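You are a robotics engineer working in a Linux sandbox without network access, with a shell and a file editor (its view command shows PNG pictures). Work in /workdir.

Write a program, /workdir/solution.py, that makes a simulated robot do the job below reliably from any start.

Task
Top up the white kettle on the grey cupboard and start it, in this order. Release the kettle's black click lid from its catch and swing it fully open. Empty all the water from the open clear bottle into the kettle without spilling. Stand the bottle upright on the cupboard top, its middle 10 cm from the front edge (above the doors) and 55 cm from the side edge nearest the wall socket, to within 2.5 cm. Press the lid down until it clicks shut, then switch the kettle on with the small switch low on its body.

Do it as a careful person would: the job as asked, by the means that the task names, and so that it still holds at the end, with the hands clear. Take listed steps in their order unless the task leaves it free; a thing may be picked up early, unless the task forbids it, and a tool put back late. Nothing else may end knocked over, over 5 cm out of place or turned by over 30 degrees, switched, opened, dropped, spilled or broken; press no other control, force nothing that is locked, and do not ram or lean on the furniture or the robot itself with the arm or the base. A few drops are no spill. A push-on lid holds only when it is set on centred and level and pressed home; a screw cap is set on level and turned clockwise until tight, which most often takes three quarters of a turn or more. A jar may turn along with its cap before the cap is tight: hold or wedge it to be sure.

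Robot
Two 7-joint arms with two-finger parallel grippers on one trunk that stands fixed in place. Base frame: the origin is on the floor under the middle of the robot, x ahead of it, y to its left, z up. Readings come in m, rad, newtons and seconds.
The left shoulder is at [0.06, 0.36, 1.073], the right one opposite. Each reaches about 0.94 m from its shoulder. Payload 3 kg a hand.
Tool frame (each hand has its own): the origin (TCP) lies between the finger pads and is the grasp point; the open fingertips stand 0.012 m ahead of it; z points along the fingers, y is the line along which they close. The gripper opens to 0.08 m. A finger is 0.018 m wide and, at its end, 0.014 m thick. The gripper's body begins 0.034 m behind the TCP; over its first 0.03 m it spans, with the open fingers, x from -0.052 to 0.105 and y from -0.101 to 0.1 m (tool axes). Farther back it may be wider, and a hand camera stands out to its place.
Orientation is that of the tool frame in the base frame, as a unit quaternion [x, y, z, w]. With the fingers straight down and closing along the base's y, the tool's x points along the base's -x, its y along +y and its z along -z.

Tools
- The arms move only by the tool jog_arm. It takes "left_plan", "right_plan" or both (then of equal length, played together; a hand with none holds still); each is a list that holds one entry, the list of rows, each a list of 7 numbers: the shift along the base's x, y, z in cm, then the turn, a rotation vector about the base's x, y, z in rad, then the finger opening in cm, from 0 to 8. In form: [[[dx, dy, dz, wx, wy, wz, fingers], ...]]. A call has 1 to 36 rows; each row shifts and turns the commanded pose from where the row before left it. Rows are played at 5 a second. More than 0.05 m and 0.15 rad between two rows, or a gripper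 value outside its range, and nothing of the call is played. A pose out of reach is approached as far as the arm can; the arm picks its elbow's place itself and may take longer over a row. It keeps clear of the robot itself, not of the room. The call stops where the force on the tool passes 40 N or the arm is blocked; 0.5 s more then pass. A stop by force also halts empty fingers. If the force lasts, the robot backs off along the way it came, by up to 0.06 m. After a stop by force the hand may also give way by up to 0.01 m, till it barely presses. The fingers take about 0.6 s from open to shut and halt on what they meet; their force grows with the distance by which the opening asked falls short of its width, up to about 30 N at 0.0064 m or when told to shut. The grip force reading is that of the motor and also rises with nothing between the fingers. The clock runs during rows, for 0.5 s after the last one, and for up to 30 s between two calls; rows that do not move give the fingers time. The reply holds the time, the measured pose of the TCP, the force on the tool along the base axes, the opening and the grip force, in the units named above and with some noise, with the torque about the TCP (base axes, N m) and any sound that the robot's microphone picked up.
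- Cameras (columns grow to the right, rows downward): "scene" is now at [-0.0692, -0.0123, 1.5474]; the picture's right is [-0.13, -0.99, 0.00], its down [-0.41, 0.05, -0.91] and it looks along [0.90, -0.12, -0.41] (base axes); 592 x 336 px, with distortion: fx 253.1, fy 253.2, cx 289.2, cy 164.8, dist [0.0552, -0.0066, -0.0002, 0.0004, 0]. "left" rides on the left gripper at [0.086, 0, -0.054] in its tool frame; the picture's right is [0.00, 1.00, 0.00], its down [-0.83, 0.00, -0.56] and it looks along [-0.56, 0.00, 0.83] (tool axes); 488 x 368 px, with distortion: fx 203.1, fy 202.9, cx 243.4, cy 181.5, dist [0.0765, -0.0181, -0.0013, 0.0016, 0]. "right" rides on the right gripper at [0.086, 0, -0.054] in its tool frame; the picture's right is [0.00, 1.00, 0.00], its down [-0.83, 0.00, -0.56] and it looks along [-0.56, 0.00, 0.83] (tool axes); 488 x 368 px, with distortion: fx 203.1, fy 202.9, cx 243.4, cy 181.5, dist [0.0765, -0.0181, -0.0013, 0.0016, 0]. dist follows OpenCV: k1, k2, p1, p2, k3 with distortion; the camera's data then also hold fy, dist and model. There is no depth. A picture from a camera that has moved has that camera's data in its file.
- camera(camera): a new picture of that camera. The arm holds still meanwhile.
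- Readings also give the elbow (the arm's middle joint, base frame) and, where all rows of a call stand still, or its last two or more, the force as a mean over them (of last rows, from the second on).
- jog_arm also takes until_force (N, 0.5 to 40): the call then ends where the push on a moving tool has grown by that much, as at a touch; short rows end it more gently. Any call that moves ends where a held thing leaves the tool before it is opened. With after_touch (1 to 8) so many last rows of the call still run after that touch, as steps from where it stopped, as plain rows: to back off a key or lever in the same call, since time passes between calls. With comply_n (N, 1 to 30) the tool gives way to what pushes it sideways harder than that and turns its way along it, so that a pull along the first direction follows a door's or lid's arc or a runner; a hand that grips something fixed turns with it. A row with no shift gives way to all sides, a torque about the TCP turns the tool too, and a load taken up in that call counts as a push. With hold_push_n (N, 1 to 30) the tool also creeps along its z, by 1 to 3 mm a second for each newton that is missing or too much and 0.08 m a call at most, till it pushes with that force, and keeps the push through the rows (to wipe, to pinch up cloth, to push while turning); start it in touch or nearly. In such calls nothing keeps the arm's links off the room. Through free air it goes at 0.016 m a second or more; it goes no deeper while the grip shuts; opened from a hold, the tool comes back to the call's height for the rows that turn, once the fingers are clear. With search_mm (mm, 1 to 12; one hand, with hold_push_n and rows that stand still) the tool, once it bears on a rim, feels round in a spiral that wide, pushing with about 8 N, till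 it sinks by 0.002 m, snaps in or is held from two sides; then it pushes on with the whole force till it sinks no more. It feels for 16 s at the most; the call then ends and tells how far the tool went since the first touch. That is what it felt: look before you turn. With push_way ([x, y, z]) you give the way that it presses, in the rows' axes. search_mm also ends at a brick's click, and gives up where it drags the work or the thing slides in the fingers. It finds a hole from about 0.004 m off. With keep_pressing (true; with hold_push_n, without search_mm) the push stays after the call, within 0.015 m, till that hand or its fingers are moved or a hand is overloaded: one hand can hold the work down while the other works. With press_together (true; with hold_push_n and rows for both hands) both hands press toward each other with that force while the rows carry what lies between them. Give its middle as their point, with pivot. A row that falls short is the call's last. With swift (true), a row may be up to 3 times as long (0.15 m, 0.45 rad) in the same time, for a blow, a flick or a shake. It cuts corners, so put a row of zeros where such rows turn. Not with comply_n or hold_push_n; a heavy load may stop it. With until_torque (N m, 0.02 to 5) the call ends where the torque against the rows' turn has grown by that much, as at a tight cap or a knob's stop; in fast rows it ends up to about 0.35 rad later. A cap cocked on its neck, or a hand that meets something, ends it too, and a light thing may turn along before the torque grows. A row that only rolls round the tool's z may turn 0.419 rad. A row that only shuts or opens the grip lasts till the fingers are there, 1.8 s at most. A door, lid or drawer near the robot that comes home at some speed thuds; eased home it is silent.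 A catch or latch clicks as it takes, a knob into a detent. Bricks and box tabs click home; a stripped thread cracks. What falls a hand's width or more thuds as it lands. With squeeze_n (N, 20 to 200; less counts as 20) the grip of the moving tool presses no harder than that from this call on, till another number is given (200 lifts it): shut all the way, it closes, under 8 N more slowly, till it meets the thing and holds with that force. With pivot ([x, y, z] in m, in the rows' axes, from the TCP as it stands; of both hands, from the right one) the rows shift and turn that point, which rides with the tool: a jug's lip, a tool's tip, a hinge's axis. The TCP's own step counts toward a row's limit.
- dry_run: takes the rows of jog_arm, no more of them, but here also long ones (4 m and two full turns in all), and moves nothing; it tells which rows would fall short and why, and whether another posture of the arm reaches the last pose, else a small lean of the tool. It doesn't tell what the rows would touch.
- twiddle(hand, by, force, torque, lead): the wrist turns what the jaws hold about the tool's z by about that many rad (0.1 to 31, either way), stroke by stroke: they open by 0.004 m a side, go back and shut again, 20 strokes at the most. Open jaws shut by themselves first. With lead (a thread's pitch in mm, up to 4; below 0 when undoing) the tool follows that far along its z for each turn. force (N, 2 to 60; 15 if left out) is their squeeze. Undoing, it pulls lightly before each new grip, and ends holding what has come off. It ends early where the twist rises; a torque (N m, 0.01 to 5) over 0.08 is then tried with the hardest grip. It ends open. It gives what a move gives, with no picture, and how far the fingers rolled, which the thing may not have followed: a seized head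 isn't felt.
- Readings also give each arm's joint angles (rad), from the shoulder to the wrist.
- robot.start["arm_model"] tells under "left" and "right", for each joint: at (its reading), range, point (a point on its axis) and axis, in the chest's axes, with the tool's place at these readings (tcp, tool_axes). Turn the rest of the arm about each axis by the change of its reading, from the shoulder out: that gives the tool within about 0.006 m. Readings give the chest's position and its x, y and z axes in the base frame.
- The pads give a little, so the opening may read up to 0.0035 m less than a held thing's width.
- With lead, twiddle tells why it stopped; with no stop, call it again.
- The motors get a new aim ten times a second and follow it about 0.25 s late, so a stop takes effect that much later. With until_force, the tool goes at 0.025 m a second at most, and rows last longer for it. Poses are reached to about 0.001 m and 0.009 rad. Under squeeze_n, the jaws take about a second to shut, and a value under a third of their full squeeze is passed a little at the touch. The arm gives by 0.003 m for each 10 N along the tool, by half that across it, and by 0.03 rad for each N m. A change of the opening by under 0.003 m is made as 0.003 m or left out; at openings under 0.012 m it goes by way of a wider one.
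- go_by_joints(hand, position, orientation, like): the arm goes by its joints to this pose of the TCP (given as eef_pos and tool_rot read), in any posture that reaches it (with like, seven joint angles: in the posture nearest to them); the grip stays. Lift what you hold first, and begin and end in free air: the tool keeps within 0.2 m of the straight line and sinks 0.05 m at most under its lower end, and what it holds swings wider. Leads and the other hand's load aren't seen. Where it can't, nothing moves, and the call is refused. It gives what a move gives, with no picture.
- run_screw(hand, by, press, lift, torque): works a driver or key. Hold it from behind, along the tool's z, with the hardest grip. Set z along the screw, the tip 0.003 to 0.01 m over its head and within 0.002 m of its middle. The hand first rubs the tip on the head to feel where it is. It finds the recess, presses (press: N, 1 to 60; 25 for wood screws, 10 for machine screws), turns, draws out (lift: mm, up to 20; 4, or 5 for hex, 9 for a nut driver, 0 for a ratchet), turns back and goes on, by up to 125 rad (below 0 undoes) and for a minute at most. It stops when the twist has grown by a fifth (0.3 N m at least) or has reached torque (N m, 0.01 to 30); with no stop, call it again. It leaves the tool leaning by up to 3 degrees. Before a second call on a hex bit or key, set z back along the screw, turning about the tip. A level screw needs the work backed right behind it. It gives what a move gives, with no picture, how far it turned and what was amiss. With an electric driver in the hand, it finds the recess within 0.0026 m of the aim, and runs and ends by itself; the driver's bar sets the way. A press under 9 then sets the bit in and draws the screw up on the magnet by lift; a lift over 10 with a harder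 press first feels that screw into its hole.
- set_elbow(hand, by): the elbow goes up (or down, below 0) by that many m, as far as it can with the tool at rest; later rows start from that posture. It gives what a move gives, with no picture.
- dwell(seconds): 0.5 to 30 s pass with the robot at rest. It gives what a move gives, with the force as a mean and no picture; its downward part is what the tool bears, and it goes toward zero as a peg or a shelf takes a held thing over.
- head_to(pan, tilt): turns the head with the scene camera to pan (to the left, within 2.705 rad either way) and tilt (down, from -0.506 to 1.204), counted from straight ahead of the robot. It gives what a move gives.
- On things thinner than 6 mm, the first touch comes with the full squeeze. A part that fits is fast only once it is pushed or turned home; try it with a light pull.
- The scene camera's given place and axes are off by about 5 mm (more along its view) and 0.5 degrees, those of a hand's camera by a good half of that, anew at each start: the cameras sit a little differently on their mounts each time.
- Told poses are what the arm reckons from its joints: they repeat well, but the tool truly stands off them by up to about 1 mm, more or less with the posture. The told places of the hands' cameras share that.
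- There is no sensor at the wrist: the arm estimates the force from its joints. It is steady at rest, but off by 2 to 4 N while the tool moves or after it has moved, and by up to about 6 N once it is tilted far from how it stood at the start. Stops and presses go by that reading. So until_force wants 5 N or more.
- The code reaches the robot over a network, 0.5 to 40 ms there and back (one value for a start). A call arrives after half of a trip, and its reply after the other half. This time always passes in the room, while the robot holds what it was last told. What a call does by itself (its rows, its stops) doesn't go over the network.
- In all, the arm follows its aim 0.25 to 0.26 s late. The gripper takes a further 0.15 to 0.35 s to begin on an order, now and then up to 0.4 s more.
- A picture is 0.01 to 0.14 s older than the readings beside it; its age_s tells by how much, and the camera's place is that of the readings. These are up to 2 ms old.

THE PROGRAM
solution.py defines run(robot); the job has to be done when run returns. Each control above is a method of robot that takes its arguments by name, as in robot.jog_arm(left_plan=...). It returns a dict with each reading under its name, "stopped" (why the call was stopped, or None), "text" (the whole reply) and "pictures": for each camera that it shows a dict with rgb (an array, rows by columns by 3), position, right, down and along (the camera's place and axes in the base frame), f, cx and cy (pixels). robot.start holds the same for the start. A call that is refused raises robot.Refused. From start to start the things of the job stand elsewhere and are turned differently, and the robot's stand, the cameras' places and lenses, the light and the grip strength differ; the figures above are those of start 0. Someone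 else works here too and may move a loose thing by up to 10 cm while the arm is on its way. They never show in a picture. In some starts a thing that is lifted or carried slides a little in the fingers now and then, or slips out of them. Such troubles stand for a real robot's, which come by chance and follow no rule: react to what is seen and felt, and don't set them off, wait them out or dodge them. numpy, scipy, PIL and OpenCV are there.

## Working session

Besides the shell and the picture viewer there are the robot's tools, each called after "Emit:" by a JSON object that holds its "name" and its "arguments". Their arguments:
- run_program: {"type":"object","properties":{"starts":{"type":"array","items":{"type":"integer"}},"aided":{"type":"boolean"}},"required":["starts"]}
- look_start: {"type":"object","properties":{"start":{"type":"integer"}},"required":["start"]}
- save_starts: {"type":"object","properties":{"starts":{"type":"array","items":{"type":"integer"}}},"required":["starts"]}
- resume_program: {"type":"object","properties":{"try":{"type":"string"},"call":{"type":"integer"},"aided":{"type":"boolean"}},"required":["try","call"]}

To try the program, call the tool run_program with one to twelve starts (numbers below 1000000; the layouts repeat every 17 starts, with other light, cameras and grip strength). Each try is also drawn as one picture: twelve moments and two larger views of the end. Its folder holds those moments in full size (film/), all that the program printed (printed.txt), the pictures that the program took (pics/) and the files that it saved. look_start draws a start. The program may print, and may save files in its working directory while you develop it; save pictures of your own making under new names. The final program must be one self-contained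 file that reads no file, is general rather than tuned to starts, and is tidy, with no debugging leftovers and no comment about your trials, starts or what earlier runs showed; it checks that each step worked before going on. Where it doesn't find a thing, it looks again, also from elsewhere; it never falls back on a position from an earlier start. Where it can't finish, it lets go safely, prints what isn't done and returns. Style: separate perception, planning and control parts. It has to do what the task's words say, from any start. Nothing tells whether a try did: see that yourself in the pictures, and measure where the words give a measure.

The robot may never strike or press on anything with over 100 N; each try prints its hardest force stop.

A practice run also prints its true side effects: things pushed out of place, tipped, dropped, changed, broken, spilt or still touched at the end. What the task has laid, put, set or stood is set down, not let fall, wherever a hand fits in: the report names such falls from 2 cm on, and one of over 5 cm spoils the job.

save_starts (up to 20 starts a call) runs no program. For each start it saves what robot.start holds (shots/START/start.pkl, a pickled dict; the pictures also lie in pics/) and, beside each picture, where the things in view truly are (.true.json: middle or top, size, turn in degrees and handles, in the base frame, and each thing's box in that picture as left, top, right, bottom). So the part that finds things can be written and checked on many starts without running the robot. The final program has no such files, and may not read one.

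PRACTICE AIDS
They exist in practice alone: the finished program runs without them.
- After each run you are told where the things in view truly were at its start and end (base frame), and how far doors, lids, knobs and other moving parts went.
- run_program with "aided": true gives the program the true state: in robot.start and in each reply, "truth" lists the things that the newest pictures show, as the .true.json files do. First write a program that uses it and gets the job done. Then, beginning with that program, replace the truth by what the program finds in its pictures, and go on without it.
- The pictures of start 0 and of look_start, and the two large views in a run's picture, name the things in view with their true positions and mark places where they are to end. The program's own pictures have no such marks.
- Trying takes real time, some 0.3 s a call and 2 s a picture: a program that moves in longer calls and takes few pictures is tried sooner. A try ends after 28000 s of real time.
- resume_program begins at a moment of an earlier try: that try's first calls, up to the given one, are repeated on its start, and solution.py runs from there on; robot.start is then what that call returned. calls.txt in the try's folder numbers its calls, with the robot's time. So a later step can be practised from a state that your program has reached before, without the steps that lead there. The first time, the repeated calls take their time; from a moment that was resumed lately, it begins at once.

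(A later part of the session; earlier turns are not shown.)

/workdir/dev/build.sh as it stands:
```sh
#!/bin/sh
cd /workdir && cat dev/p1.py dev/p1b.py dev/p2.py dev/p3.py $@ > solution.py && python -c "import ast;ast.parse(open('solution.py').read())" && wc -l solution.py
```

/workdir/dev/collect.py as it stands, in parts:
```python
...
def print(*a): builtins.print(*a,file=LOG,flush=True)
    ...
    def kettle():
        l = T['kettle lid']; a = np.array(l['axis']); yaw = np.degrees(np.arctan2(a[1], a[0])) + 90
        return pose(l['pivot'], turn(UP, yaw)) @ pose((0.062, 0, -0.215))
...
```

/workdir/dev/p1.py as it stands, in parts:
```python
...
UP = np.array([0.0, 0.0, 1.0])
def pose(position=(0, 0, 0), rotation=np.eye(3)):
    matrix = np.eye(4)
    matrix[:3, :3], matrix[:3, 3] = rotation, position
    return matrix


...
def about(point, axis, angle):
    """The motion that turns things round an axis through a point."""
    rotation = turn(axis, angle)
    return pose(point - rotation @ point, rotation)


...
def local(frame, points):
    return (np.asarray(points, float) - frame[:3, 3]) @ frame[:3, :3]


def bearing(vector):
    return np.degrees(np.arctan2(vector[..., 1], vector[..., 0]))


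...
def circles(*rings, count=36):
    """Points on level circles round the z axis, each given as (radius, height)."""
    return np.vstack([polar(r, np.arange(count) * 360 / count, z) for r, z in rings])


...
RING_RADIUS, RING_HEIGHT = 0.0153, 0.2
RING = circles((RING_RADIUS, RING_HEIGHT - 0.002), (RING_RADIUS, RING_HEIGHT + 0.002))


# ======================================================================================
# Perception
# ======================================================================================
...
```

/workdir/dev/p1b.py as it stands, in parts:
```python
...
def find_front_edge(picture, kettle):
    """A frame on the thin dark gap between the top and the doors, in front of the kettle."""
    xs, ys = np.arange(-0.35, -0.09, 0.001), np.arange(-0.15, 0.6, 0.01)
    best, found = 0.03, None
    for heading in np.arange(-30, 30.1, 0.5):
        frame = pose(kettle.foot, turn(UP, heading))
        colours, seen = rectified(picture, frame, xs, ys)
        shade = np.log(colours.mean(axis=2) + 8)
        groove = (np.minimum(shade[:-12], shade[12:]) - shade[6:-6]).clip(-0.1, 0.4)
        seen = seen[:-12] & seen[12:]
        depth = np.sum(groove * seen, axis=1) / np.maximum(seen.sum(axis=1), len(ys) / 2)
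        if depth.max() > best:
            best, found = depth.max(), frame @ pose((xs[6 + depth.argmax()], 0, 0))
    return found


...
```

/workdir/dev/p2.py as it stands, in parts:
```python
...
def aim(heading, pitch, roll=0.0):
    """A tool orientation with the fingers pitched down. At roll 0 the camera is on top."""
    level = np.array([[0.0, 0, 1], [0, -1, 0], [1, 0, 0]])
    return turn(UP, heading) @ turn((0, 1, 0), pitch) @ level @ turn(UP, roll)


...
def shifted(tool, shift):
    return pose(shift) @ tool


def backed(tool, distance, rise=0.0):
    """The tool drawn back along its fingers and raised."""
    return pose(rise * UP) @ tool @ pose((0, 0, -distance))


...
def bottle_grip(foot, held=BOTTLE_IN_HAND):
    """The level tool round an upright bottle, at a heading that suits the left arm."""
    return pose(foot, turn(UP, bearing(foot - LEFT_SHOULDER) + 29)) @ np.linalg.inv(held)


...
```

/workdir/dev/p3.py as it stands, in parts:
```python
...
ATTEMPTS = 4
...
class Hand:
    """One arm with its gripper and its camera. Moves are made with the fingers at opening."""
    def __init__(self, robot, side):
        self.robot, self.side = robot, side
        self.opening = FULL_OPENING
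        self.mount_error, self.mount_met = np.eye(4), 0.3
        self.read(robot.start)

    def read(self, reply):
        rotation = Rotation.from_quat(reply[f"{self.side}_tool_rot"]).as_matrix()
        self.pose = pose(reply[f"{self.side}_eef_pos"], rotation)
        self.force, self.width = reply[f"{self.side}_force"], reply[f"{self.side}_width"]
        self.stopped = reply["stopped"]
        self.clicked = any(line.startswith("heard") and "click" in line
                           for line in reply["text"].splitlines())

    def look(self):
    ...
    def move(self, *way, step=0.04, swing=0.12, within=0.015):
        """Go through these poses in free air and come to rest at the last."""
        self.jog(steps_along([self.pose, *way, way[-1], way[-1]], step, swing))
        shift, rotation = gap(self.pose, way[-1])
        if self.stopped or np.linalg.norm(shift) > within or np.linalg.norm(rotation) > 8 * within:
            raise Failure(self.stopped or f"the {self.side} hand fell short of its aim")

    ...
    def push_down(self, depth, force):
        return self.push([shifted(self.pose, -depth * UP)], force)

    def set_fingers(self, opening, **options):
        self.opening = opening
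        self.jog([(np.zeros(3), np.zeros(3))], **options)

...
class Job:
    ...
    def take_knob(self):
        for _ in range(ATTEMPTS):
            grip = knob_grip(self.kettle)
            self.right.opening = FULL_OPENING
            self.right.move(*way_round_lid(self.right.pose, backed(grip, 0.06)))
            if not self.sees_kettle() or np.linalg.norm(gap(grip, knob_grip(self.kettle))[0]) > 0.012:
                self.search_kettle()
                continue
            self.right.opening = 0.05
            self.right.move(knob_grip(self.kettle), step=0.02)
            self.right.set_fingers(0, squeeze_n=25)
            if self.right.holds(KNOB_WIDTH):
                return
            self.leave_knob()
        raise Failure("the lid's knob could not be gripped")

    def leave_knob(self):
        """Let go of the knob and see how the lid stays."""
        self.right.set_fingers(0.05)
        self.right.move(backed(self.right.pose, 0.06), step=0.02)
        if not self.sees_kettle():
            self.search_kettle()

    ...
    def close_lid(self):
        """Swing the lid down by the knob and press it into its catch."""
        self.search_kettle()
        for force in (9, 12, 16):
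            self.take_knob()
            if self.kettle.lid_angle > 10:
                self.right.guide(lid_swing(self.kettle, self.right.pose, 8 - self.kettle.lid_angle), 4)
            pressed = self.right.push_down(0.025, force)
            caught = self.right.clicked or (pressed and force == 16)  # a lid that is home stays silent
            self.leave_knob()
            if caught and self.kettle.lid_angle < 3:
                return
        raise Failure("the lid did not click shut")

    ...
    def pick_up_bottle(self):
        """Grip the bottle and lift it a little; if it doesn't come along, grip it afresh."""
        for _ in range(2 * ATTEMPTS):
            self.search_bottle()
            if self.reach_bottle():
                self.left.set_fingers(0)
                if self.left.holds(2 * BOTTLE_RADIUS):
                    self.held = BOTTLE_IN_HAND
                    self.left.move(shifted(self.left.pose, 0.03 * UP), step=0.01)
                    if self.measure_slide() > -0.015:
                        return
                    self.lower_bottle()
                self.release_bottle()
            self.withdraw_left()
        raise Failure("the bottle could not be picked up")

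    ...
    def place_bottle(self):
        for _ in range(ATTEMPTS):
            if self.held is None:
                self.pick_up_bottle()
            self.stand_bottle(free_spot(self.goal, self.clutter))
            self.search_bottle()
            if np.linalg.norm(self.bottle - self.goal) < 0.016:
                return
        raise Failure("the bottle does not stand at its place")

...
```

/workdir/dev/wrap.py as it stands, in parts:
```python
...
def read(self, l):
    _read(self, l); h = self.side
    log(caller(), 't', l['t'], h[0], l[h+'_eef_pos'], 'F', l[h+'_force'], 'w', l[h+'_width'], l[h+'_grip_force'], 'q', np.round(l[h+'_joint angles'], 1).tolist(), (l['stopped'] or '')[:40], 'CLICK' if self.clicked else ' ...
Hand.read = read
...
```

Emit:
{"name": "resume_program", "arguments": {"try": "016_start38", "call": 90, "aided": true}}

```text
start 38: the program ran to its end; ended at 151 s after 10 calls; force stops 0; side effects: water is still touched; picture: runs/017_start38/film.png
truly, at the start (base frame, m): kettle lid middle [0.811, -0.105, 1.075], turned to -0.0 degrees (shut 0.0, open 82.0); water bottle middle [0.735, 0.179, 0.966], turned 91.0 degrees; kettle middle [0.81, -0.133, 0.974], turned -90.0 degrees; drinks cupboard top top [0.827, 0.2, 0.86], turned -90.0 degrees; kettle switch middle [0.713, -0.157, 0.898], turned to 0.0 degrees (shut 0.0, open 14.0)
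truly, at the end (base frame, m): kettle lid middle [0.811, -0.155, 1.132], turned to 81.8 degrees (shut 0.0, open 82.0); water bottle middle [0.707, 0.241, 0.967], turned 104.0 degrees; kettle middle [0.811, -0.133, 0.974], turned -91.0 degrees; drinks cupboard top top [0.827, 0.2, 0.86], turned -90.0 degrees; kettle switch middle [0.714, -0.156, 0.898], turned to 0.0 degrees (shut 0.0, open 14.0); lid middle [0.721, 0.3, 0.866], turned 90.0 degrees; teaspoon middle [0.641, 0.33, 0.867], turned 110.0 degrees; white paper cup middle [0.801, 0.42, 0.918], turned -90.0 degrees; cup lid middle [0.801, 0.42, 0.979], turned -90.0 degrees; mug middle [0.91, 0.16, 0.907], turned -110.0 degrees; kettle base middle [0.81, -0.102, 0.871], turned -90.0 degrees; mug middle [0.672, 0.663, 0.907], turned 90.0 degrees; kitchen roll middle [0.94, 0.6, 0.975], turned 90.0 degrees
truly, parts that move: kettle lid turns from 0 (shut) to 82 (open) degrees: -0 at the start, -0 to 82 on the way, 81.8 at the end; kettle switch turns from 0 (shut) to 14 (open) degrees: 0 at the start, 0 to 0 on the way, 0 at the end
start t 145.5 [0.7068, 0.2484, 0.939] F [0.0, 2.2, 0.3] T [-0.08, -0.27, -0.11] w 0.0582 35.9
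     {"name": "water bottle", "centre": [0.708, 0.249, 0.967], "size": [0.064, 0.064, 0.213], "yaw": 96.0, "tilt": 0, "foot_top_z": [0.86, 1.073]}
open 0.0617 t 146.8 [0.7068, 0.2493, 0.9391] F [-0.2, 2.2, -0.2] T [0.03, -0.25, -0.14] w 0.0621 11.2
     {"name": "water bottle", "centre": [0.704, 0.249, 0.967], "size": [0.064, 0.064, 0.213], "yaw": 104.0, "tilt": 0, "foot_top_z": [0.86, 1.074]}
open 0.0647 t 148.0 [0.7068, 0.2493, 0.9391] F [-0.2, 2.2, -0.5] T [0.03, -0.24, -0.12] w 0.0648 0.0
     {"name": "water bottle", "centre": [0.705, 0.247, 0.967], "size": [0.064, 0.064, 0.213], "yaw": 104.0, "tilt": 0, "foot_top_z": [0.86, 1.073]}
open 0.0682 t 149.3 [0.7068, 0.2493, 0.9391] F [-0.1, 2.2, -0.3] T [0.05, -0.23, -0.12] w 0.0678 0.1
     {"name": "water bottle", "centre": [0.705, 0.246, 0.967], "size": [0.064, 0.064, 0.213], "yaw": 104.0, "tilt": 0, "foot_top_z": [0.86, 1.073]}
open 0.0800 t 150.5 [0.7068, 0.2493, 0.939] F [-0.2, 1.9, -0.5] T [0.05, -0.27, -0.1] w 0.0801 0.1
     {"name": "water bottle", "centre": [0.707, 0.241, 0.967], "size": [0.064, 0.064, 0.213], "yaw": 104.0, "tilt": 0, "foot_top_z": [0.86, 1.073]}
```

```bash
cd /workdir; for s in 36 38 39 40; do echo == $s; grep -E "^(set_fingers<pick_up|pick_up_bottle|carry_bottle|pour|weight|tip_back|push<push_down<lower)" runs/016_start$s/log.txt | sed -E 's/ q .*//; s/^([a-z_]+)[^ ]* t/\1 t/; s/ l \[[^]]*\]//' | cut -c1-100; done
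```

```text
== 36
set_fingers t 47.4 F [0.5, -0.6, 0.1] w 0.0605 32.4
pick_up_bottle t 49.1 F [0.7, -0.9, -2.9] w 0.0605 31.7
carry_bottle t 52.3 F [-0.6, -0.9, -3.3] w 0.0605 31.8
pour t 56.4 F [0.6, -1.7, -2.9] w 0.0605 31.8
pour t 63.7 F [1.2, -0.1, -4.1] w 0.0605 32.1
pour t 70.2 F [1.4, -0.7, -3.0] w 0.0605 32.3
pour t 75.3 F [0.8, 0.0, -2.9] w 0.0605 32.5
pour t 80.1 F [1.1, -0.4, -2.7] w 0.0605 32.2
pour t 84.9 F [2.2, -0.1, -1.2] w 0.0602 31.1
pour t 89.8 F [1.1, -0.2, 0.0] w 0.0598 29.8
pour t 94.6 F [1.5, -0.1, 0.2] w 0.0598 29.8
pour t 99.4 F [0.7, -0.4, 0.6] w 0.0598 29.9
weight t 102.0 F [0.7, -0.4, 0.6] w 0.0598 29.8
weight t 104.5 F [0.8, -0.5, 0.6] w 0.0598 29.6
tip_back t 111.6 F [0.8, -1.6, 1.0] w 0.0598 29.7
carry_bottle t 115.0 F [1.3, -1.0, 0.8] w 0.0595 28.8
push t 120.8 F [1.2, -0.4, 2.5] w 0.0595 29.5
== 38
set_fingers t 47.8 F [0.1, 1.8, 0.1] w 0.0585 41.2
pick_up_bottle t 49.5 F [-0.1, 2.3, -6.0] w 0.0582 40.0
push t 51.4 F [-0.9, 1.7, -5.4] w 0.0597 41.0
set_fingers t 71.0 F [1.3, -0.3, 0.7] w 0.0594 40.7
pick_up_bottle t 72.7 F [0.5, 1.5, -5.2] w 0.0594 41.0
carry_bottle t 75.9 F [-0.6, 1.2, -3.4] w 0.0594 41.1
pour t 80.0 F [1.2, 2.0, -4.0] w 0.0594 40.8
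pour t 87.4 F [-1.6, 0.8, -6.2] w 0.0618 41.7
pour t 93.6 F [-0.4, 1.5, -4.3] w 0.0621 41.0
pour t 99.2 F [-1.4, 2.1, -3.9] w 0.0621 40.9
pour t 103.9 F [1.2, 0.9, -4.5] w 0.0621 41.4
pour t 108.7 F [0.4, 1.3, -1.7] w 0.0618 41.1
pour t 113.5 F [0.3, 1.8, -0.6] w 0.0588 38.9
pour t 118.3 F [-1.9, 1.4, -0.5] w 0.0588 38.7
pour t 123.1 F [-0.5, 3.5, -1.8] w 0.0588 37.8
weight t 125.6 F [-0.3, 3.5, -1.3] w 0.0585 38.0
weight t 128.1 F [-0.2, 3.4, -1.7] w 0.0585 37.9
tip_back t 135.1 F [0.4, 1.9, 2.2] w 0.0582 35.6
carry_bottle t 138.4 F [-1.6, 1.8, 0.3] w 0.0582 35.6
push t 144.4 F [-0.1, 2.4, 0.3] w 0.0582 35.5
== 39
set_fingers t 47.6 F [-2.9, -1.7, 0.4] w 0.0595 41.0
pick_up_bottle t 49.3 F [-1.9, -0.2, -6.1] w 0.0595 41.1
carry_bottle t 52.6 F [-1.2, -1.0, -4.5] w 0.0595 41.4
pour t 56.7 F [-2.1, 1.1, -4.6] w 0.0595 40.7
pour t 64.0 F [-1.6, -0.1, -4.6] w 0.0595 41.3
pour t 69.9 F [-2.5, -0.9, -4.2] w 0.0595 40.9
pour t 75.7 F [-1.5, -0.8, -4.4] w 0.0595 41.5
pour t 80.4 F [-1.4, -0.5, -4.9] w 0.0595 40.5
pour t 85.2 F [-1.1, 0.3, -1.5] w 0.0593 40.9
pour t 89.9 F [-1.3, -0.5, -1.3] w 0.0588 38.5
pour t 94.7 F [-0.4, -0.4, -0.8] w 0.0588 38.2
pour t 99.5 F [-0.9, 0.7, -0.8] w 0.0588 37.8
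weight t 102.1 F [-0.9, 0.7, -0.8] w 0.0588 38.6
weight t 104.6 F [-0.9, 0.8, -0.8] w 0.0586 37.9
tip_back t 111.7 F [-1.7, -1.2, -1.1] w 0.0586 38.1
carry_bottle t 114.8 F [-2.8, -0.8, -0.7] w 0.0586 37.5
push t 120.9 F [-1.0, -1.7, 0.9] w 0.0586 38.4
== 40
set_fingers t 45.7 F [-2.9, 3.0, 1.1] w 0.0598 21.1
pick_up_bottle t 47.4 F [-2.5, 3.4, -5.5] w 0.0598 21.3
carry_bottle t 50.8 F [-3.9, 3.2, -4.3] w 0.0598 21.4
pour t 54.9 F [-3.1, 3.3, -3.6] w 0.06 21.7
pour t 62.2 F [-3.8, 2.5, -3.8] w 0.06 22.0
pour t 68.2 F [-3.6, 3.2, -1.9] w 0.06 22.0
pour t 73.5 F [-3.7, 3.3, -4.8] w 0.06 21.5
pour t 78.3 F [-3.0, 2.9, -5.1] w 0.06 21.9
pour t 83.0 F [-3.8, 3.0, -1.4] w 0.0598 21.7
pour t 87.8 F [-3.4, 3.6, -1.7] w 0.0595 21.4
pour t 92.6 F [-3.7, 2.9, -1.8] w 0.0595 20.8
pour t 97.4 F [-3.2, 2.6, -1.0] w 0.0595 21.0
weight t 99.9 F [-3.4, 2.5, -1.0] w 0.0595 20.1
weight t 102.4 F [-3.2, 2.6, -1.1] w 0.0595 21.4
tip_back t 109.5 F [-2.3, 2.5, -0.3] w 0.0593 19.8
carry_bottle t 112.8 F [-3.7, 2.3, 1.6] w 0.0593 20.6
push t 118.8 F [-3.4, 3.1, 1.4] w 0.0593 20.0
```

```bash
cd /workdir; cat > dev/exp_rel.py <<'EOF'


import json
def show(tag, r):
    h = 'left'
    print(tag, r[h+'_eef_pos'], 'w', r[h+'_width'], r[h+'_grip_force'], end=' ')
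def where(robot):
    r = robot.camera(camera='right')
    for o in r.get('truth'):
        if o['name'] == 'water bottle':
            print('   ->', o['centre'], o['yaw'], o['tilt'])
def run(robot):
    r = robot.dwell(seconds=0.5); show('start', r); where(robot)
    w = r['left_width']
    def go(o, d=(0,0,0), **k):
        r = robot.jog_arm(left_plan=[[[*d, 0, 0, 0, 100 * o]]], **k); show('open %.4f %s' % (o, np.round(d, 2)), r); where(robot)
    for o in (w + 0.0035, w + 0.0065, w + 0.01, 0.062, 0.065, 0.068, 0.074, 0.08):
        go(o)
    R = Rotation.from_quat(r['left_tool_rot']).as_matrix()
    for i in range(6):
        go(0.08, -0.4 * R[:, 2])
EOF
dev/build.sh dev/exp_rel.py
```

```text
1080 solution.py
```

Emit:
{"name": "resume_program", "arguments": {"try": "016_start38", "call": 90, "aided": true}}

```text
start 38: the program ran to its end; ended at 160 s after 30 calls; force stops 0; side effects: none; picture: runs/018_start38/film.png
truly, at the start (base frame, m): kettle lid middle [0.811, -0.105, 1.075], turned to -0.0 degrees (shut 0.0, open 82.0); water bottle middle [0.735, 0.179, 0.966], turned 91.0 degrees; kettle middle [0.81, -0.133, 0.974], turned -90.0 degrees; drinks cupboard top top [0.827, 0.2, 0.86], turned -90.0 degrees; kettle switch middle [0.713, -0.157, 0.898], turned to 0.0 degrees (shut 0.0, open 14.0)
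truly, at the end (base frame, m): kettle lid middle [0.811, -0.155, 1.132], turned to 81.8 degrees (shut 0.0, open 82.0); water bottle middle [0.707, 0.243, 0.966], turned 103.0 degrees; kettle middle [0.811, -0.133, 0.974], turned -91.0 degrees; drinks cupboard top top [0.827, 0.2, 0.86], turned -90.0 degrees; kettle switch middle [0.714, -0.156, 0.898], turned to 0.0 degrees (shut 0.0, open 14.0); lid middle [0.721, 0.3, 0.866], turned 90.0 degrees; white paper cup middle [0.801, 0.42, 0.918], turned -90.0 degrees; cup lid middle [0.801, 0.42, 0.979], turned -90.0 degrees; mug middle [0.91, 0.16, 0.907], turned -110.0 degrees; kettle base middle [0.81, -0.102, 0.871], turned -90.0 degrees; mug middle [0.672, 0.663, 0.907], turned 90.0 degrees; kitchen roll middle [0.94, 0.6, 0.975], turned 90.0 degrees
truly, parts that move: kettle lid turns from 0 (shut) to 82 (open) degrees: -0 at the start, -0 to 81.8 on the way, 81.8 at the end; kettle switch turns from 0 (shut) to 14 (open) degrees: 0 at the start, 0 to 0 on the way, 0 at the end
start [0.7068, 0.248, 0.9391] w 0.0582 35.6    -> [0.708, 0.249, 0.967] 96.0 0
open 0.0617 [0 0 0] [0.7068, 0.2491, 0.9391] w 0.0621 11.4    -> [0.704, 0.249, 0.967] 104.0 0
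open 0.0647 [0 0 0] [0.7068, 0.2491, 0.939] w 0.0651 0.0    -> [0.705, 0.247, 0.967] 104.0 0
open 0.0682 [0 0 0] [0.7068, 0.2491, 0.9391] w 0.0681 0.1    -> [0.705, 0.246, 0.967] 104.0 0
open 0.0620 [0 0 0] [0.7068, 0.2491, 0.9392] w 0.0597 30.5    -> [0.705, 0.249, 0.967] 103.0 0
open 0.0650 [0 0 0] [0.7068, 0.2491, 0.9391] w 0.0648 0.1    -> [0.705, 0.248, 0.967] 104.0 0
open 0.0680 [0 0 0] [0.7068, 0.2491, 0.9392] w 0.0678 0.0    -> [0.705, 0.246, 0.967] 104.0 1
open 0.0740 [0 0 0] [0.7068, 0.2491, 0.9392] w 0.0738 0.0    -> [0.707, 0.244, 0.967] 103.0 1
open 0.0800 [0 0 0] [0.7068, 0.2491, 0.9392] w 0.0798 0.2    -> [0.707, 0.243, 0.967] 103.0 0
open 0.0800 [-0.38 -0.13 -0.  ] [0.7033, 0.2479, 0.9393] w 0.0798 0.0    -> [0.707, 0.243, 0.966] 103.0 0
open 0.0800 [-0.38 -0.13 -0.  ] [0.6996, 0.2465, 0.9391] w 0.0798 0.0    -> [0.707, 0.243, 0.966] 103.0 0
open 0.0800 [-0.38 -0.13 -0.  ] [0.6954, 0.2454, 0.9389] w 0.0798 0.0    -> [0.707, 0.243, 0.966] 103.0 0
open 0.0800 [-0.38 -0.13 -0.  ] [0.6924, 0.2442, 0.9395] w 0.0798 0.1    -> [0.707, 0.243, 0.966] 103.0 0
open 0.0800 [-0.38 -0.13 -0.  ] [0.6878, 0.2425, 0.9395] w 0.0798 0.1    -> [0.707, 0.243, 0.966] 103.0 0
open 0.0800 [-0.38 -0.13 -0.  ] [0.6834, 0.2413, 0.9391] w 0.0798 0.0    -> [0.707, 0.243, 0.966] 103.0 0
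```

```bash
cd /workdir; cat > dev/exp_rel.py <<'EOF'


def where(robot):
    r = robot.camera(camera='right')
    for o in r.get('truth'):
        if o['name'] == 'water bottle':
            return np.array([*o['centre'][:2], 0.86]), o['yaw'], o['tilt']
def run(robot):
    r = robot.dwell(seconds=0.5)
    robot.start.update(r)
    L = Hand(robot, 'left')
    rng = np.random.default_rng(1)
    foot, yaw, tilt = where(robot)
    home = np.array([0.72, 0.22, 0.86])
    L.move(backed(bottle_grip(foot), 0.1, 0.055))
    for i in range(36):
        sq = (200, 20)[i % 2]
        depth = (0.003, -0.002, 0.007)[(i // 2) % 3]
        held = pose((-0.08, 0, depth), aim(0, 0).T)
        dy = rng.uniform(-12, 12)
        g = about(foot, UP, dy) @ bottle_grip(foot, held)
        L.move(backed(g, 0.04), g, step=0.02)
        L.set_fingers(0, squeeze_n=sq)
        w0 = L.width
        tgt = shifted(g, home - foot)
        L.move(shifted(L.pose, 0.012 * UP), shifted(tgt, 0.012 * UP), step=0.02)
        L.push_down(0.02, 6)
        w1 = L.width
        f0, y0, _ = where(robot)
        fs = []
        for opening in L.width + np.array([0.0035, 0.0065, 0.01]):
            L.opening = opening
            r = robot.jog_arm(left_plan=[[[0, 0, 0, 0, 0, 0, 100 * opening]]]); fs.append(r['left_grip_force'])
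        L.set_fingers(0.08)
        L.move(backed(L.pose, 0.04), step=0.02)
        foot, yaw, tilt = where(robot)
        print('sq', sq, 'depth', depth, 'rel %.1f' % ((y0 - bearing(g[:3, 2])) % 360), 'w', w0, w1, 'f', fs[0], 'shift', np.round(1000 * local(pose(f0, g[:3, :3]), foot)[1:]), 'turn', yaw - y0, tilt)
EOF
dev/build.sh dev/exp_rel.py
```

```text
1096 solution.py
```

Emit:
{"name": "resume_program", "arguments": {"try": "016_start38", "call": 98, "aided": true}}

```text
start 38: the program ran to its end; ended at 642 s after 399 calls; force stops 0; side effects: none; picture: runs/019_start38/film.png
truly, at the start (base frame, m): kettle lid middle [0.811, -0.105, 1.075], turned to -0.0 degrees (shut 0.0, open 82.0); water bottle middle [0.735, 0.179, 0.966], turned 91.0 degrees; kettle middle [0.81, -0.133, 0.974], turned -90.0 degrees; drinks cupboard top top [0.827, 0.2, 0.86], turned -90.0 degrees; kettle switch middle [0.713, -0.157, 0.898], turned to 0.0 degrees (shut 0.0, open 14.0)
truly, at the end (base frame, m): kettle lid middle [0.811, -0.155, 1.132], turned to 81.8 degrees (shut 0.0, open 82.0); water bottle middle [0.72, 0.22, 0.966], turned 97.0 degrees; kettle middle [0.811, -0.133, 0.974], turned -91.0 degrees; drinks cupboard top top [0.827, 0.2, 0.86], turned -90.0 degrees; kettle switch middle [0.714, -0.156, 0.898], turned to 0.0 degrees (shut 0.0, open 14.0); lid middle [0.721, 0.3, 0.866], turned 90.0 degrees; mug middle [0.91, 0.16, 0.907], turned -110.0 degrees; white paper cup middle [0.801, 0.42, 0.918], turned -90.0 degrees; cup lid middle [0.801, 0.42, 0.979], turned -90.0 degrees; kettle base middle [0.81, -0.102, 0.871], turned -90.0 degrees
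truly, parts that move: kettle lid turns from 0 (shut) to 82 (open) degrees: -0 at the start, -0 to 81.8 on the way, 81.8 at the end; kettle switch turns from 0 (shut) to 14 (open) degrees: 0 at the start, 0 to 0 on the way, 0 at the end
.] turn 0.0 0
sq 20 depth -0.002 rel 69.2 w 0.06 0.06 f 0.1 shift [ 1. -0.] turn 0.0 0
sq 200 depth 0.007 rel 84.6 w 0.0588 0.0588 f 1.6 shift [0. 0.] turn -1.0 0
sq 20 depth 0.007 rel 81.8 w 0.0603 0.06 f 0.1 shift [0. 0.] turn -1.0 0
sq 200 depth 0.003 rel 72.1 w 0.0579 0.0579 f 2.9 shift [-0. -1.] turn 0.0 0
sq 20 depth 0.003 rel 82.2 w 0.0603 0.0603 f 0.0 shift [0. 0.] turn 0.0 0
sq 200 depth -0.002 rel 78.8 w 0.0582 0.0582 f 0.1 shift [0. 0.] turn 0.0 0
sq 20 depth -0.002 rel 91.3 w 0.0609 0.0609 f 0.1 shift [0. 0.] turn 0.0 0
sq 200 depth 0.007 rel 74.9 w 0.0576 0.0576 f 0.1 shift [-0. -1.] turn 0.0 0
sq 20 depth 0.007 rel 80.1 w 0.0597 0.0597 f 0.0 shift [-0. -1.] turn 0.0 0
sq 200 depth 0.003 rel 85.1 w 0.0591 0.0591 f 0.4 shift [0. 0.] turn 0.0 0
sq 20 depth 0.003 rel 74.1 w 0.0594 0.0594 f 0.1 shift [0. 0.] turn 0.0 0
sq 200 depth -0.002 rel 84.7 w 0.0591 0.0588 f 2.7 shift [ 8. -2.] turn -2.0 0
sq 20 depth -0.002 rel 78.8 w 0.06 0.06 f 0.1 shift [0. 0.] turn 0.0 0
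sq 200 depth 0.007 rel 85.8 w 0.0588 0.0588 f 3.6 shift [-0. -1.] turn 0.0 0
sq 20 depth 0.007 rel 79.3 w 0.0597 0.0597 f 0.0 shift [-1. -2.] turn 0.0 0
sq 200 depth 0.003 rel 83.1 w 0.0588 0.0588 f 3.4 shift [0. 0.] turn 1.0 0
sq 20 depth 0.003 rel 82.7 w 0.0606 0.0603 f 0.2 shift [0. 0.] turn 0.0 0
sq 200 depth -0.002 rel 71.0 w 0.0582 0.0579 f 3.1 shift [-1.  0.] turn 0.0 0
sq 20 depth -0.002 rel 82.1 w 0.0606 0.0603 f 0.0 shift [0. 0.] turn 0.0 0
sq 200 depth 0.007 rel 77.3 w 0.0579 0.0579 f 0.0 shift [ 2. -1.] turn 1.0 0
sq 20 depth 0.007 rel 66.6 w 0.0606 0.0606 f 0.0 shift [0. 0.] turn 0.0 0
sq 200 depth 0.003 rel 65.9 w 0.0588 0.0588 f 1.4 shift [ 3. -1.] turn -1.0 0
sq 20 depth 0.003 rel 70.7 w 0.06 0.06 f 0.1 shift [0. 0.] turn 0.0 0
sq 200 depth -0.002 rel 75.0 w 0.0579 0.0576 f 4.4 shift [-0.  2.] turn 5.0 0
sq 20 depth -0.002 rel 86.2 w 0.0609 0.0609 f 0.0 shift [0. 1.] turn -1.0 0
sq 200 depth 0.007 rel 88.0 w 0.0591 0.0591 f 1.4 shift [ 1. -0.] turn 1.0 0
sq 20 depth 0.007 rel 69.8 w 0.0597 0.0597 f 0.0 shift [0. 1.] turn 0.0 0
sq 200 depth 0.003 rel 80.6 w 0.0585 0.0585 f 0.4 shift [-0. -1.] turn 0.0 0
sq 20 depth 0.003 rel 89.2 w 0.0609 0.0609 f 0.1 shift [1. 1.] turn 0.0 0
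sq 200 depth -0.002 rel 77.1 w 0.0579 0.0579 f 0.1 shift [0. 0.] turn 0.0 0
sq 20 depth -0.002 rel 73.3 w 0.0594 0.0594 f 0.2 shift [0. 0.] turn 0.0 0
sq 200 depth 0.007 rel 77.2 w 0.0579 0.0576 f 2.5 shift [-1.  0.] turn 0.0 0
sq 20 depth 0.007 rel 69.9 w 0.06 0.0597 f 0.1 shift [0. 0.] turn 0.0 0
```

```bash
cd /workdir; for s in 36 37 38 39 40 50; do echo == $s; grep -E "close_lid" runs/016_start$s/log.txt | grep -E "^(guide|push|set_fingers)" | sed -E 's/ q \[[^]]*\]//; s/^([a-z_]+)[^ ]* t/\1 t/; s/stopped in//' | cut -c1-150; done; grep -E "open_lid" runs/016_start3[68]/log.txt | grep -E "(guide|push|set_fingers)" | sed -E 's/ q \[[^]]*\]//' | cut -c1-200
```

```text
== 36
set_fingers t 154.8 r [0.8603, -0.1784, 1.1513] F [0.2, 1.8, 2.7] w 0.0228 25.0  
guide t 159.2 r [0.8628, -0.0928, 1.1079] F [0.0, 2.3, 4.0] w 0.0228 25.1  
push t 161.1 r [0.8624, -0.0902, 1.0999] F [1.2, 5.8, 3.7] w 0.0228 24.5  row 7 (right hand): the force CLICK
set_fingers t 163.1 r [0.8624, -0.0898, 1.0998] F [-1.6, 0.8, 1.5] w 0.0496 0.1  
== 37
set_fingers t 155.7 r [0.8617, -0.1757, 1.1518] F [1.1, 0.8, -2.7] w 0.023 21.1  
guide t 160.0 r [0.8601, -0.0932, 1.1116] F [2.7, -1.9, 0.1] w 0.0229 20.8  
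push t 162.1 r [0.8599, -0.0894, 1.1013] F [2.7, 1.8, -0.4] w 0.0229 20.8  row 8 (right hand): the force CLICK
set_fingers t 164.0 r [0.8599, -0.0914, 1.1007] F [0.9, 0.0, 0.8] w 0.0498 0.0  
== 38
set_fingers t 178.4 r [0.8079, -0.1762, 1.1523] F [-0.1, 1.7, 1.6] w 0.0228 23.6  
guide t 182.7 r [0.8086, -0.0905, 1.1078] F [-0.5, -1.8, 1.1] w 0.0228 23.2  
push t 184.2 r [0.8083, -0.0884, 1.1021] F [2.3, 0.1, 2.0] w 0.0228 23.7  row 5 (right hand): the force 
set_fingers t 185.7 r [0.8082, -0.0897, 1.1021] F [-0.8, -0.7, -0.2] w 0.0498 0.0  CLICK
set_fingers t 193.8 r [0.8081, -0.0871, 1.1002] F [-0.2, -1.1, -0.1] w 0.0228 22.3  
push t 195.3 r [0.8081, -0.087, 1.1002] F [-0.1, -1.4, 0.3] w 0.0228 22.8  row 5 (right hand): the force 
set_fingers t 196.4 r [0.8081, -0.087, 1.1002] F [-0.8, -0.6, 0.2] w 0.0498 0.0  
set_fingers t 204.4 r [0.8077, -0.087, 1.1002] F [-1.0, -2.2, 1.3] w 0.0231 22.1  
push t 206.2 r [0.8077, -0.087, 1.1001] F [-0.4, -0.6, 0.6] w 0.0231 22.0  row 6 (right hand): the force 
set_fingers t 207.1 r [0.8078, -0.0859, 1.1001] F [-0.2, 0.1, -0.3] w 0.0501 0.1  
== 39
set_fingers t 154.9 r [0.8107, -0.1261, 1.1522] F [-2.1, -2.0, -0.5] w 0.0228 23.4  
guide t 159.2 r [0.8106, -0.0417, 1.1086] F [-2.2, -5.0, -0.4] w 0.0228 23.1  
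push t 161.0 r [0.8103, -0.0392, 1.1006] F [0.6, 0.1, 2.9] w 0.0228 22.6  row 6 (right hand): the force CLICK
set_fingers t 162.2 r [0.8103, -0.04, 1.101] F [-1.4, -0.8, 1.2] w 0.0497 0.0  
== 40
set_fingers t 152.7 r [0.8112, -0.1775, 1.1519] F [-0.3, 3.4, 2.5] w 0.0228 21.7  
guide t 157.1 r [0.8106, -0.0924, 1.1082] F [-1.3, -0.4, 1.6] w 0.0228 22.0  
push t 159.0 r [0.8102, -0.0898, 1.1007] F [0.8, 2.5, 1.8] w 0.0228 21.9  row 7 (right hand): the force CLICK
set_fingers t 160.1 r [0.8097, -0.0907, 1.101] F [-3.1, 2.2, 2.4] w 0.0494 0.1  
== 50
set_fingers t 154.8 r [0.7589, -0.1281, 1.1526] F [3.4, 0.1, 1.8] w 0.0229 22.7  
guide t 159.1 r [0.7591, -0.0422, 1.1089] F [0.4, -2.5, 2.2] w 0.0229 22.7  
push t 161.1 r [0.7588, -0.0394, 1.1008] F [4.4, 1.1, 1.1] w 0.0229 22.5  row 7 (right hand): the force CLICK
set_fingers t 162.2 r [0.7583, -0.0395, 1.1016] F [2.5, 0.7, 3.4] w 0.0493 0.0  
runs/016_start36/log.txt:set_fingers<take_knob<open_lid t 21.9 r [0.8581, -0.0884, 1.1002] F [0.1, 0.5, 1.2] w 0.0228 24.9  
runs/016_start36/log.txt:guide<open_lid t 26.7 r [0.858, -0.1764, 1.1528] F [-1.3, 2.7, -0.5] w 0.0228 24.7  
runs/016_start36/log.txt:push<open_lid t 28.4 r [0.8574, -0.1841, 1.1519] F [-0.9, 2.6, 0.9] w 0.0228 25.4  
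runs/016_start36/log.txt:set_fingers<leave_knob<open_lid t 29.6 r [0.8582, -0.1847, 1.152] F [-1.0, 1.0, 0.8] w 0.05 0.1  
runs/016_start38/log.txt:set_fingers<take_knob<open_lid t 21.9 r [0.8068, -0.0863, 1.0993] F [-2.1, -2.1, 1.3] w 0.0228 23.6  
runs/016_start38/log.txt:guide<open_lid t 26.9 r [0.8073, -0.1715, 1.153] F [-0.6, 2.5, 1.3] w 0.0228 23.5  
runs/016_start38/log.txt:push<open_lid t 28.6 r [0.8073, -0.1797, 1.1525] F [-0.5, 3.9, 4.1] w 0.0228 23.1  
runs/016_start38/log.txt:set_fingers<leave_knob<open_lid t 29.8 r [0.8075, -0.1803, 1.1511] F [-1.4, 1.9, 2.9] w 0.0498 0.0  
```

```bash
cd /workdir; python - <<'EOF'
import re
p=open('dev/p3.py').read()
def rep(s,a,b):
    assert s.count(a)==1,(a,s.count(a)); return s.replace(a,b)
p=rep(p,'''        self.mount_error, self.mount_met = np.eye(4), 0.3
''','''        self.mount_error, self.mount_met = np.eye(4), 0.3
        self.clicks = 0  # heard while this hand worked
''')
p=rep(p,'''        self.clicked = any(line.startswith("heard") and "click" in line
                           for line in reply["text"].splitlines())
''','''        self.clicks += sum(line.count("click") for line in reply["text"].splitlines()
                           if line.startswith("heard"))
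''')
p=rep(p,'''        for force in (9, 12, 16):
            self.take_knob()
''','''        for force in (14, 16, 18):
            self.take_knob()
            clicks = self.right.clicks
''')
p=rep(p,'''            caught = self.right.clicked or (pressed and force == 16)  # a lid that is home stays silent
            self.leave_knob()
''','''            self.leave_knob()
            caught = self.right.clicks > clicks or (pressed and force == 18)  # once home, it is silent
''')
p=rep(p,'''                self.left.set_fingers(0)
''','''                self.left.set_fingers(0, squeeze_n=20)
''')
p=rep(p,'''        for _ in range(ATTEMPTS):
            if self.held is None:''','''        for tolerance in (0.013, 0.013, 0.016, 0.02):
            if self.held is None:''')
p=rep(p,'''np.linalg.norm(self.bottle - self.goal) < 0.016''','''np.linalg.norm(self.bottle - self.goal) < tolerance''')
open('dev/p3.py','w').write(p)
p=open('dev/p1b.py').read()
p=rep(p,'''    """A frame on the thin dark gap between the top and the doors, in front of the kettle."""''','''    """A frame on the top's front edge, found by the thin dark gap between it and the doors."""''')
p=rep(p,'''pose((xs[6 + depth.argmax()], 0, 0))''','''pose((xs[6 + depth.argmax()] + DOOR_GAP / 2, 0, 0))''')
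open('dev/p1b.py','w').write(p)
p=open('dev/p1.py').read()
p=rep(p,'''RING = circles((RING_RADIUS, RING_HEIGHT - 0.002), (RING_RADIUS, RING_HEIGHT + 0.002))
''','''RING = circles((RING_RADIUS, RING_HEIGHT - 0.002), (RING_RADIUS, RING_HEIGHT + 0.002))

# The cupboard: seen from above, a gap this wide shows between its top and its doors.
DOOR_GAP = 0.006
''')
open('dev/p1.py','w').write(p)
p=open('dev/wrap.py').read()
p=p.replace("'CLICK' if self.clicked else ''","'CLICK' if 'click' in ''.join(x for x in l['text'].splitlines() if x.startswith('heard')) else ''")
open('dev/wrap.py','w').write(p)
EOF
dev/build.sh dev/wrap.py
```

```text
1107 solution.py
```

Emit:
{"name": "run_program", "arguments": {"starts": [38,24,28,33]}}

```text
start 38: the program ran to its end; ended at 180 s after 103 calls; force stops 0; side effects: none; picture: runs/020_start38/film.png
truly, at the start (base frame, m): kettle lid middle [0.811, -0.105, 1.075], turned to -0.0 degrees (shut 0.0, open 82.0); water bottle middle [0.735, 0.179, 0.966], turned 91.0 degrees; kettle middle [0.81, -0.133, 0.974], turned -90.0 degrees; drinks cupboard top top [0.827, 0.2, 0.86], turned -90.0 degrees; kettle switch middle [0.713, -0.157, 0.898], turned to 0.0 degrees (shut 0.0, open 14.0)
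truly, at the end (base frame, m): kettle lid middle [0.811, -0.105, 1.075], turned to -0.0 degrees (shut 0.0, open 82.0); water bottle middle [0.713, 0.251, 0.966], turned 95.0 degrees; kettle middle [0.81, -0.133, 0.974], turned -90.0 degrees; drinks cupboard top top [0.827, 0.2, 0.86], turned -90.0 degrees; kettle switch middle [0.715, -0.156, 0.888], turned to 14.0 degrees (shut 0.0, open 14.0); kettle base middle [0.81, -0.102, 0.871], turned -90.0 degrees; cup lid middle [0.801, 0.42, 0.979], turned -90.0 degrees; teaspoon middle [0.641, 0.33, 0.867], turned 110.0 degrees; lid middle [0.721, 0.3, 0.866], turned 90.0 degrees; kettle cord middle [0.957, -0.191, 0.9]; white paper cup middle [0.801, 0.42, 0.918], turned -90.0 degrees; kettle plug middle [1.022, -0.24, 0.99], turned -90.0 degrees
truly, parts that move: kettle lid turns from 0 (shut) to 82 (open) degrees: -0 at the start, -0 to 82 on the way, -0 at the end; kettle switch turns from 0 (shut) to 14 (open) degrees: 0 at the start, 0 to 14 on the way, 14 at the end
Done: the kettle is topped up, shut and switched on, and the bottle stands at its place.

start 24: the program ran to its end; ended at 182 s after 103 calls; force stops 0; side effects: none; picture: runs/020_start24/film.png
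truly, at the start (base frame, m): kettle lid middle [0.811, -0.155, 1.075], turned to -0.0 degrees (shut 0.0, open 82.0); water bottle middle [0.704, 0.091, 0.966], turned 157.0 degrees; kettle middle [0.81, -0.183, 0.974], turned -90.0 degrees; drinks cupboard top top [0.827, 0.15, 0.86], turned -90.0 degrees; kettle switch middle [0.714, -0.207, 0.898], turned to 0.0 degrees (shut 0.0, open 14.0)
truly, at the end (base frame, m): kettle lid middle [0.812, -0.155, 1.075], turned to -0.0 degrees (shut 0.0, open 82.0); water bottle middle [0.714, 0.196, 0.966], turned 173.0 degrees; kettle middle [0.811, -0.183, 0.974], turned -91.0 degrees; drinks cupboard top top [0.827, 0.15, 0.86], turned -90.0 degrees; kettle switch middle [0.715, -0.205, 0.888], turned to 14.0 degrees (shut 0.0, open 14.0); kettle base middle [0.81, -0.152, 0.871], turned -90.0 degrees; kettle cord middle [0.957, -0.241, 0.9]; teaspoon middle [0.69, 0.348, 0.867], turned 110.0 degrees; lid middle [0.77, 0.318, 0.866], turned 90.0 degrees; kettle plug middle [1.022, -0.29, 0.99], turned -90.0 degrees
truly, parts that move: kettle lid turns from 0 (shut) to 82 (open) degrees: -0 at the start, -0 to 82 on the way, -0 at the end; kettle switch turns from 0 (shut) to 14 (open) degrees: 0 at the start, 0 to 14 on the way, 14 at the end
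Done: the kettle is topped up, shut and switched on, and the bottle stands at its place.

start 28: the program ran to its end; ended at 179 s after 103 calls; force stops 0; side effects: none; picture: runs/020_start28/film.png
truly, at the start (base frame, m): kettle lid middle [0.811, -0.105, 1.075], turned to -0.0 degrees (shut 0.0, open 82.0); water bottle middle [0.719, 0.257, 0.966], turned -68.0 degrees; kettle middle [0.81, -0.133, 0.974], turned -90.0 degrees; drinks cupboard top top [0.827, 0.2, 0.86], turned -90.0 degrees; kettle switch middle [0.713, -0.157, 0.898], turned to 0.0 degrees (shut 0.0, open 14.0)
truly, at the end (base frame, m): kettle lid middle [0.811, -0.105, 1.075], turned to -0.0 degrees (shut 0.0, open 82.0); water bottle middle [0.715, 0.252, 0.966], turned -69.0 degrees; kettle middle [0.81, -0.133, 0.974], turned -90.0 degrees; drinks cupboard top top [0.827, 0.2, 0.86], turned -90.0 degrees; kettle switch middle [0.715, -0.157, 0.888], turned to 14.0 degrees (shut 0.0, open 14.0); kettle base middle [0.81, -0.102, 0.871], turned -90.0 degrees; kettle cord middle [0.957, -0.191, 0.9]; teaspoon middle [0.69, 0.401, 0.867], turned 110.0 degrees; lid middle [0.77, 0.371, 0.866], turned 90.0 degrees; kettle plug middle [1.022, -0.24, 0.99], turned -90.0 degrees
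truly, parts that move: kettle lid turns from 0 (shut) to 82 (open) degrees: -0 at the start, -0 to 82 on the way, -0 at the end; kettle switch turns from 0 (shut) to 14 (open) degrees: 0 at the start, 0 to 14 on the way, 14 at the end
Done: the kettle is topped up, shut and switched on, and the bottle stands at its place.

start 33: the program ran to its end; ended at 176 s after 103 calls; force stops 0; side effects: none; picture: runs/020_start33/film.png
truly, at the start (base frame, m): kettle lid middle [0.761, -0.055, 1.075], turned to -0.0 degrees (shut 0.0, open 82.0); water bottle middle [0.659, 0.155, 0.966], turned 66.0 degrees; kettle middle [0.76, -0.083, 0.974], turned -90.0 degrees; drinks cupboard top top [0.777, 0.25, 0.86], turned -90.0 degrees; kettle switch middle [0.663, -0.107, 0.898], turned to 0.0 degrees (shut 0.0, open 14.0)
truly, at the end (base frame, m): kettle lid middle [0.76, -0.056, 1.075], turned to -0.0 degrees (shut 0.0, open 82.0); water bottle middle [0.662, 0.3, 0.966], turned 73.0 degrees; kettle middle [0.76, -0.084, 0.974], turned -90.0 degrees; drinks cupboard top top [0.777, 0.25, 0.86], turned -90.0 degrees; kettle switch middle [0.664, -0.107, 0.888], turned to 14.0 degrees (shut 0.0, open 14.0); kettle base middle [0.76, -0.052, 0.871], turned -90.0 degrees; kettle cord middle [0.907, -0.141, 0.9]; teaspoon middle [0.64, 0.437, 0.867], turned 110.0 degrees; lid middle [0.72, 0.407, 0.866], turned 90.0 degrees; kettle plug middle [0.972, -0.19, 0.99], turned -90.0 degrees
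truly, parts that move: kettle lid turns from 0 (shut) to 82 (open) degrees: -0 at the start, -0 to 82 on the way, -0 at the end; kettle switch turns from 0 (shut) to 14 (open) degrees: 0 at the start, 0 to 14 on the way, 14 at the end
Done: the kettle is topped up, shut and switched on, and the bottle stands at its place.
```

```bash
cd /workdir; for s in 38 24 28 33; do echo == $s; grep -E "find_slide" runs/020_start$s/log.txt | awk '{printf "%s ", $3}'; echo; grep -E "GOAL|ARRIVAL|CLICK" runs/020_start$s/log.txt | cut -c1-120; grep -E "^(set_fingers<pick|pick_up|weight)" runs/020_start$s/log.txt | sed -E 's/ q .*//' ; done
```

```text
== 38
-0.0022 -0.0014 -0.0021 -0.0032 -0.0032 -0.0023 -0.001 -0.0004 0.0004 -0.0025 
   * GOAL [0.713  0.2508 0.8591]
push<push_down<close_lid t 164.5 r [0.8087, -0.088, 1.1] F [2.4, 1.6, 3.9] w 0.0228 22.4 q [0.8, 0.6, -0.5, 1.4, -0.1, 0
push<push_down<switch_on t 176.3 r [0.7064, -0.1611, 0.9038] F [0.8, -0.8, 2.6] w 0.0 31.6 q [0.5, 0.5, -0.1, 2.0, 0.9, 
set_fingers<pick_up_bottle<empty_bottle t 48.8 l [0.7326, 0.1786, 0.9387] F [-0.7, 0.1, 0.2] w 0.06 19.7
pick_up_bottle<empty_bottle t 50.5 l [0.733, 0.1788, 0.9688] F [-0.4, 1.0, -5.5] w 0.06 19.3
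weight<pour<empty_bottle t 103.9 l [0.7895, 0.0171, 1.1789] F [1.4, 0.9, -0.1] w 0.0594 17.8
weight<pour<empty_bottle t 106.4 l [0.7895, 0.0171, 1.1789] F [1.5, 0.9, -0.2] w 0.0594 17.4
== 24
-0.0023 -0.0064 -0.006 -0.0062 -0.0077 -0.0067 -0.0055 -0.0047 -0.0038 -0.0102 
   * GOAL [0.7138 0.2005 0.8583]
push<push_down<close_lid t 165.6 r [0.8097, -0.1389, 1.0999] F [1.5, -2.2, -1.1] w 0.0229 22.7 q [0.8, 0.5, -0.6, 1.6, -
push<push_down<switch_on t 177.4 r [0.7062, -0.2092, 0.9034] F [0.6, -0.5, -0.8] w 0.0 0.1 q [0.5, 0.5, -0.2, 2.0, 1.0, 
set_fingers<pick_up_bottle<empty_bottle t 49.7 l [0.7002, 0.0904, 0.9383] F [-0.1, -0.4, 0.6] w 0.0614 17.8
pick_up_bottle<empty_bottle t 51.5 l [0.7002, 0.0904, 0.9684] F [-0.6, 0.3, -5.8] w 0.0614 18.4
weight<pour<empty_bottle t 104.5 l [0.7903, -0.0375, 1.1755] F [0.2, 0.2, -1.1] w 0.0607 17.4
weight<pour<empty_bottle t 107.0 l [0.7903, -0.0375, 1.1755] F [0.3, 0.2, -1.1] w 0.0607 16.7
== 28
0.0017 -0.0025 -0.0033 -0.0045 -0.0046 -0.005 -0.0045 -0.0045 -0.0042 -0.0157 
   * GOAL [0.7132 0.2516 0.8592]
push<push_down<close_lid t 163.2 r [0.8101, -0.0901, 1.1009] F [3.3, 3.0, 0.0] w 0.0227 21.3 q [0.8, 0.6, -0.5, 1.4, -0.
push<push_down<switch_on t 175.2 r [0.7075, -0.1618, 0.9043] F [2.0, 0.2, 0.3] w 0.0003 0.0 q [0.5, 0.5, -0.2, 2.0, 0.9,
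set_fingers<pick_up_bottle<empty_bottle t 48.0 l [0.717, 0.2578, 0.9394] F [-1.2, -1.2, 0.4] w 0.0612 19.5
pick_up_bottle<empty_bottle t 49.7 l [0.7165, 0.2578, 0.9688] F [-0.2, -1.6, -4.7] w 0.0612 20.3
weight<pour<empty_bottle t 103.5 l [0.793, 0.015, 1.1776] F [0.3, 0.6, -1.1] w 0.0605 18.0
weight<pour<empty_bottle t 106.0 l [0.793, 0.015, 1.1776] F [0.3, 0.7, -1.2] w 0.0605 17.7
== 33
-0.0039 -0.0013 -0.0024 -0.0034 -0.0029 -0.0022 -0.0014 -0.001 -0.0003 -0.02 
   * GOAL [0.6655 0.3003 0.8593]
push<push_down<close_lid t 160.3 r [0.7593, -0.0398, 1.0998] F [1.9, 0.8, 3.7] w 0.0228 22.4 q [0.9, 0.5, -0.5, 1.5, -0.
push<push_down<switch_on t 171.7 r [0.6577, -0.1116, 0.9042] F [-1.0, -0.5, 2.9] w 0.0 0.1 q [0.7, 0.4, -0.2, 2.1, 0.9, 
set_fingers<pick_up_bottle<empty_bottle t 48.0 l [0.657, 0.1541, 0.9402] F [-5.9, 3.7, -1.0] w 0.0614 19.2
pick_up_bottle<empty_bottle t 49.7 l [0.6573, 0.1544, 0.9702] F [-5.6, 3.1, -7.2] w 0.0614 19.0
weight<pour<empty_bottle t 102.0 l [0.7402, 0.0646, 1.1793] F [-6.8, 1.8, -2.0] w 0.061 17.6
weight<pour<empty_bottle t 104.5 l [0.7401, 0.0646, 1.1793] F [-6.8, 1.8, -2.3] w 0.061 17.5
```

```bash
cd /workdir; ls runs/015_start33; grep -E "find_slide|^set_fingers<pick|^pick_up|lower_b" runs/015_start33/log.txt | sed -E 's/ q \[[^]]*\]//' | cut -c1-160 | head -30; echo; grep -E "find_slide|^set_fingers<pick|^pick_up|lower_b|carry|tip_back" runs/020_start33/log.txt | sed -E 's/ q \[[^]]*\]//' | cut -c1-160; grep -n "" runs/020_start33/calls.txt | sed -n 30,37p;  grep -n "" runs/020_start33/calls.txt | sed -n 62,72p
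```

```text
calls.txt
film
film.png
log.txt
pics
printed.txt
solution.py

set_fingers<pick_up_bottle<empty_bottle t 48.0 l [0.657, 0.1541, 0.9402] F [-5.9, 3.7, -1.0] w 0.0614 19.2  
pick_up_bottle<empty_bottle t 49.7 l [0.6573, 0.1544, 0.9702] F [-5.6, 3.1, -7.2] w 0.0614 19.0  
   * find_slide -0.0039 met 1.0 0.0s
carry_bottle<pour<empty_bottle t 52.7 l [0.7039, 0.1398, 1.1301] F [-5.7, 2.3, -6.9] w 0.0614 19.5  
   * find_slide -0.0013 met 1.0 0.0s
   * find_slide -0.0024 met 1.0 0.0s
   * find_slide -0.0034 met 1.0 0.0s
   * find_slide -0.0029 met 1.0 0.0s
   * find_slide -0.0022 met 1.0 0.0s
   * find_slide -0.0014 met 1.0 0.0s
   * find_slide -0.001 met 1.0 0.0s
   * find_slide -0.0003 met 1.0 0.0s
tip_back<empty_bottle t 111.8 l [0.7045, 0.1417, 1.131] F [-4.2, 2.8, -2.4] w 0.0602 19.1  
carry_bottle<stand_bottle<place_bottle t 115.1 l [0.6627, 0.2992, 0.9996] F [-6.7, 1.7, -1.3] w 0.06 18.4  
push<push_down<lower_bottle t 119.7 l [0.6635, 0.2989, 0.9559] F [-6.7, 1.2, -1.4] w 0.0599 18.9 stopped in row 20 (left hand): the force 
   * find_slide -0.02 met 0.89 0.0s
30:30 42.8 s camera
31:31 44.2 s jog_arm
32:32 44.2 s camera
33:33 46.1 s jog_arm
34:34 48.0 s jog_arm
35:35 49.7 s jog_arm
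36:36 49.7 s camera
37:37 49.8 s camera
62:62 94.7 s camera
63:63 94.8 s camera
64:64 99.5 s jog_arm
65:65 102.0 s dwell
66:66 104.5 s dwell
67:67 111.8 s jog_arm
68:68 115.1 s jog_arm
69:69 119.7 s jog_arm
70:70 119.7 s camera
71:71 121.0 s jog_arm
72:72 122.2 s jog_arm
```

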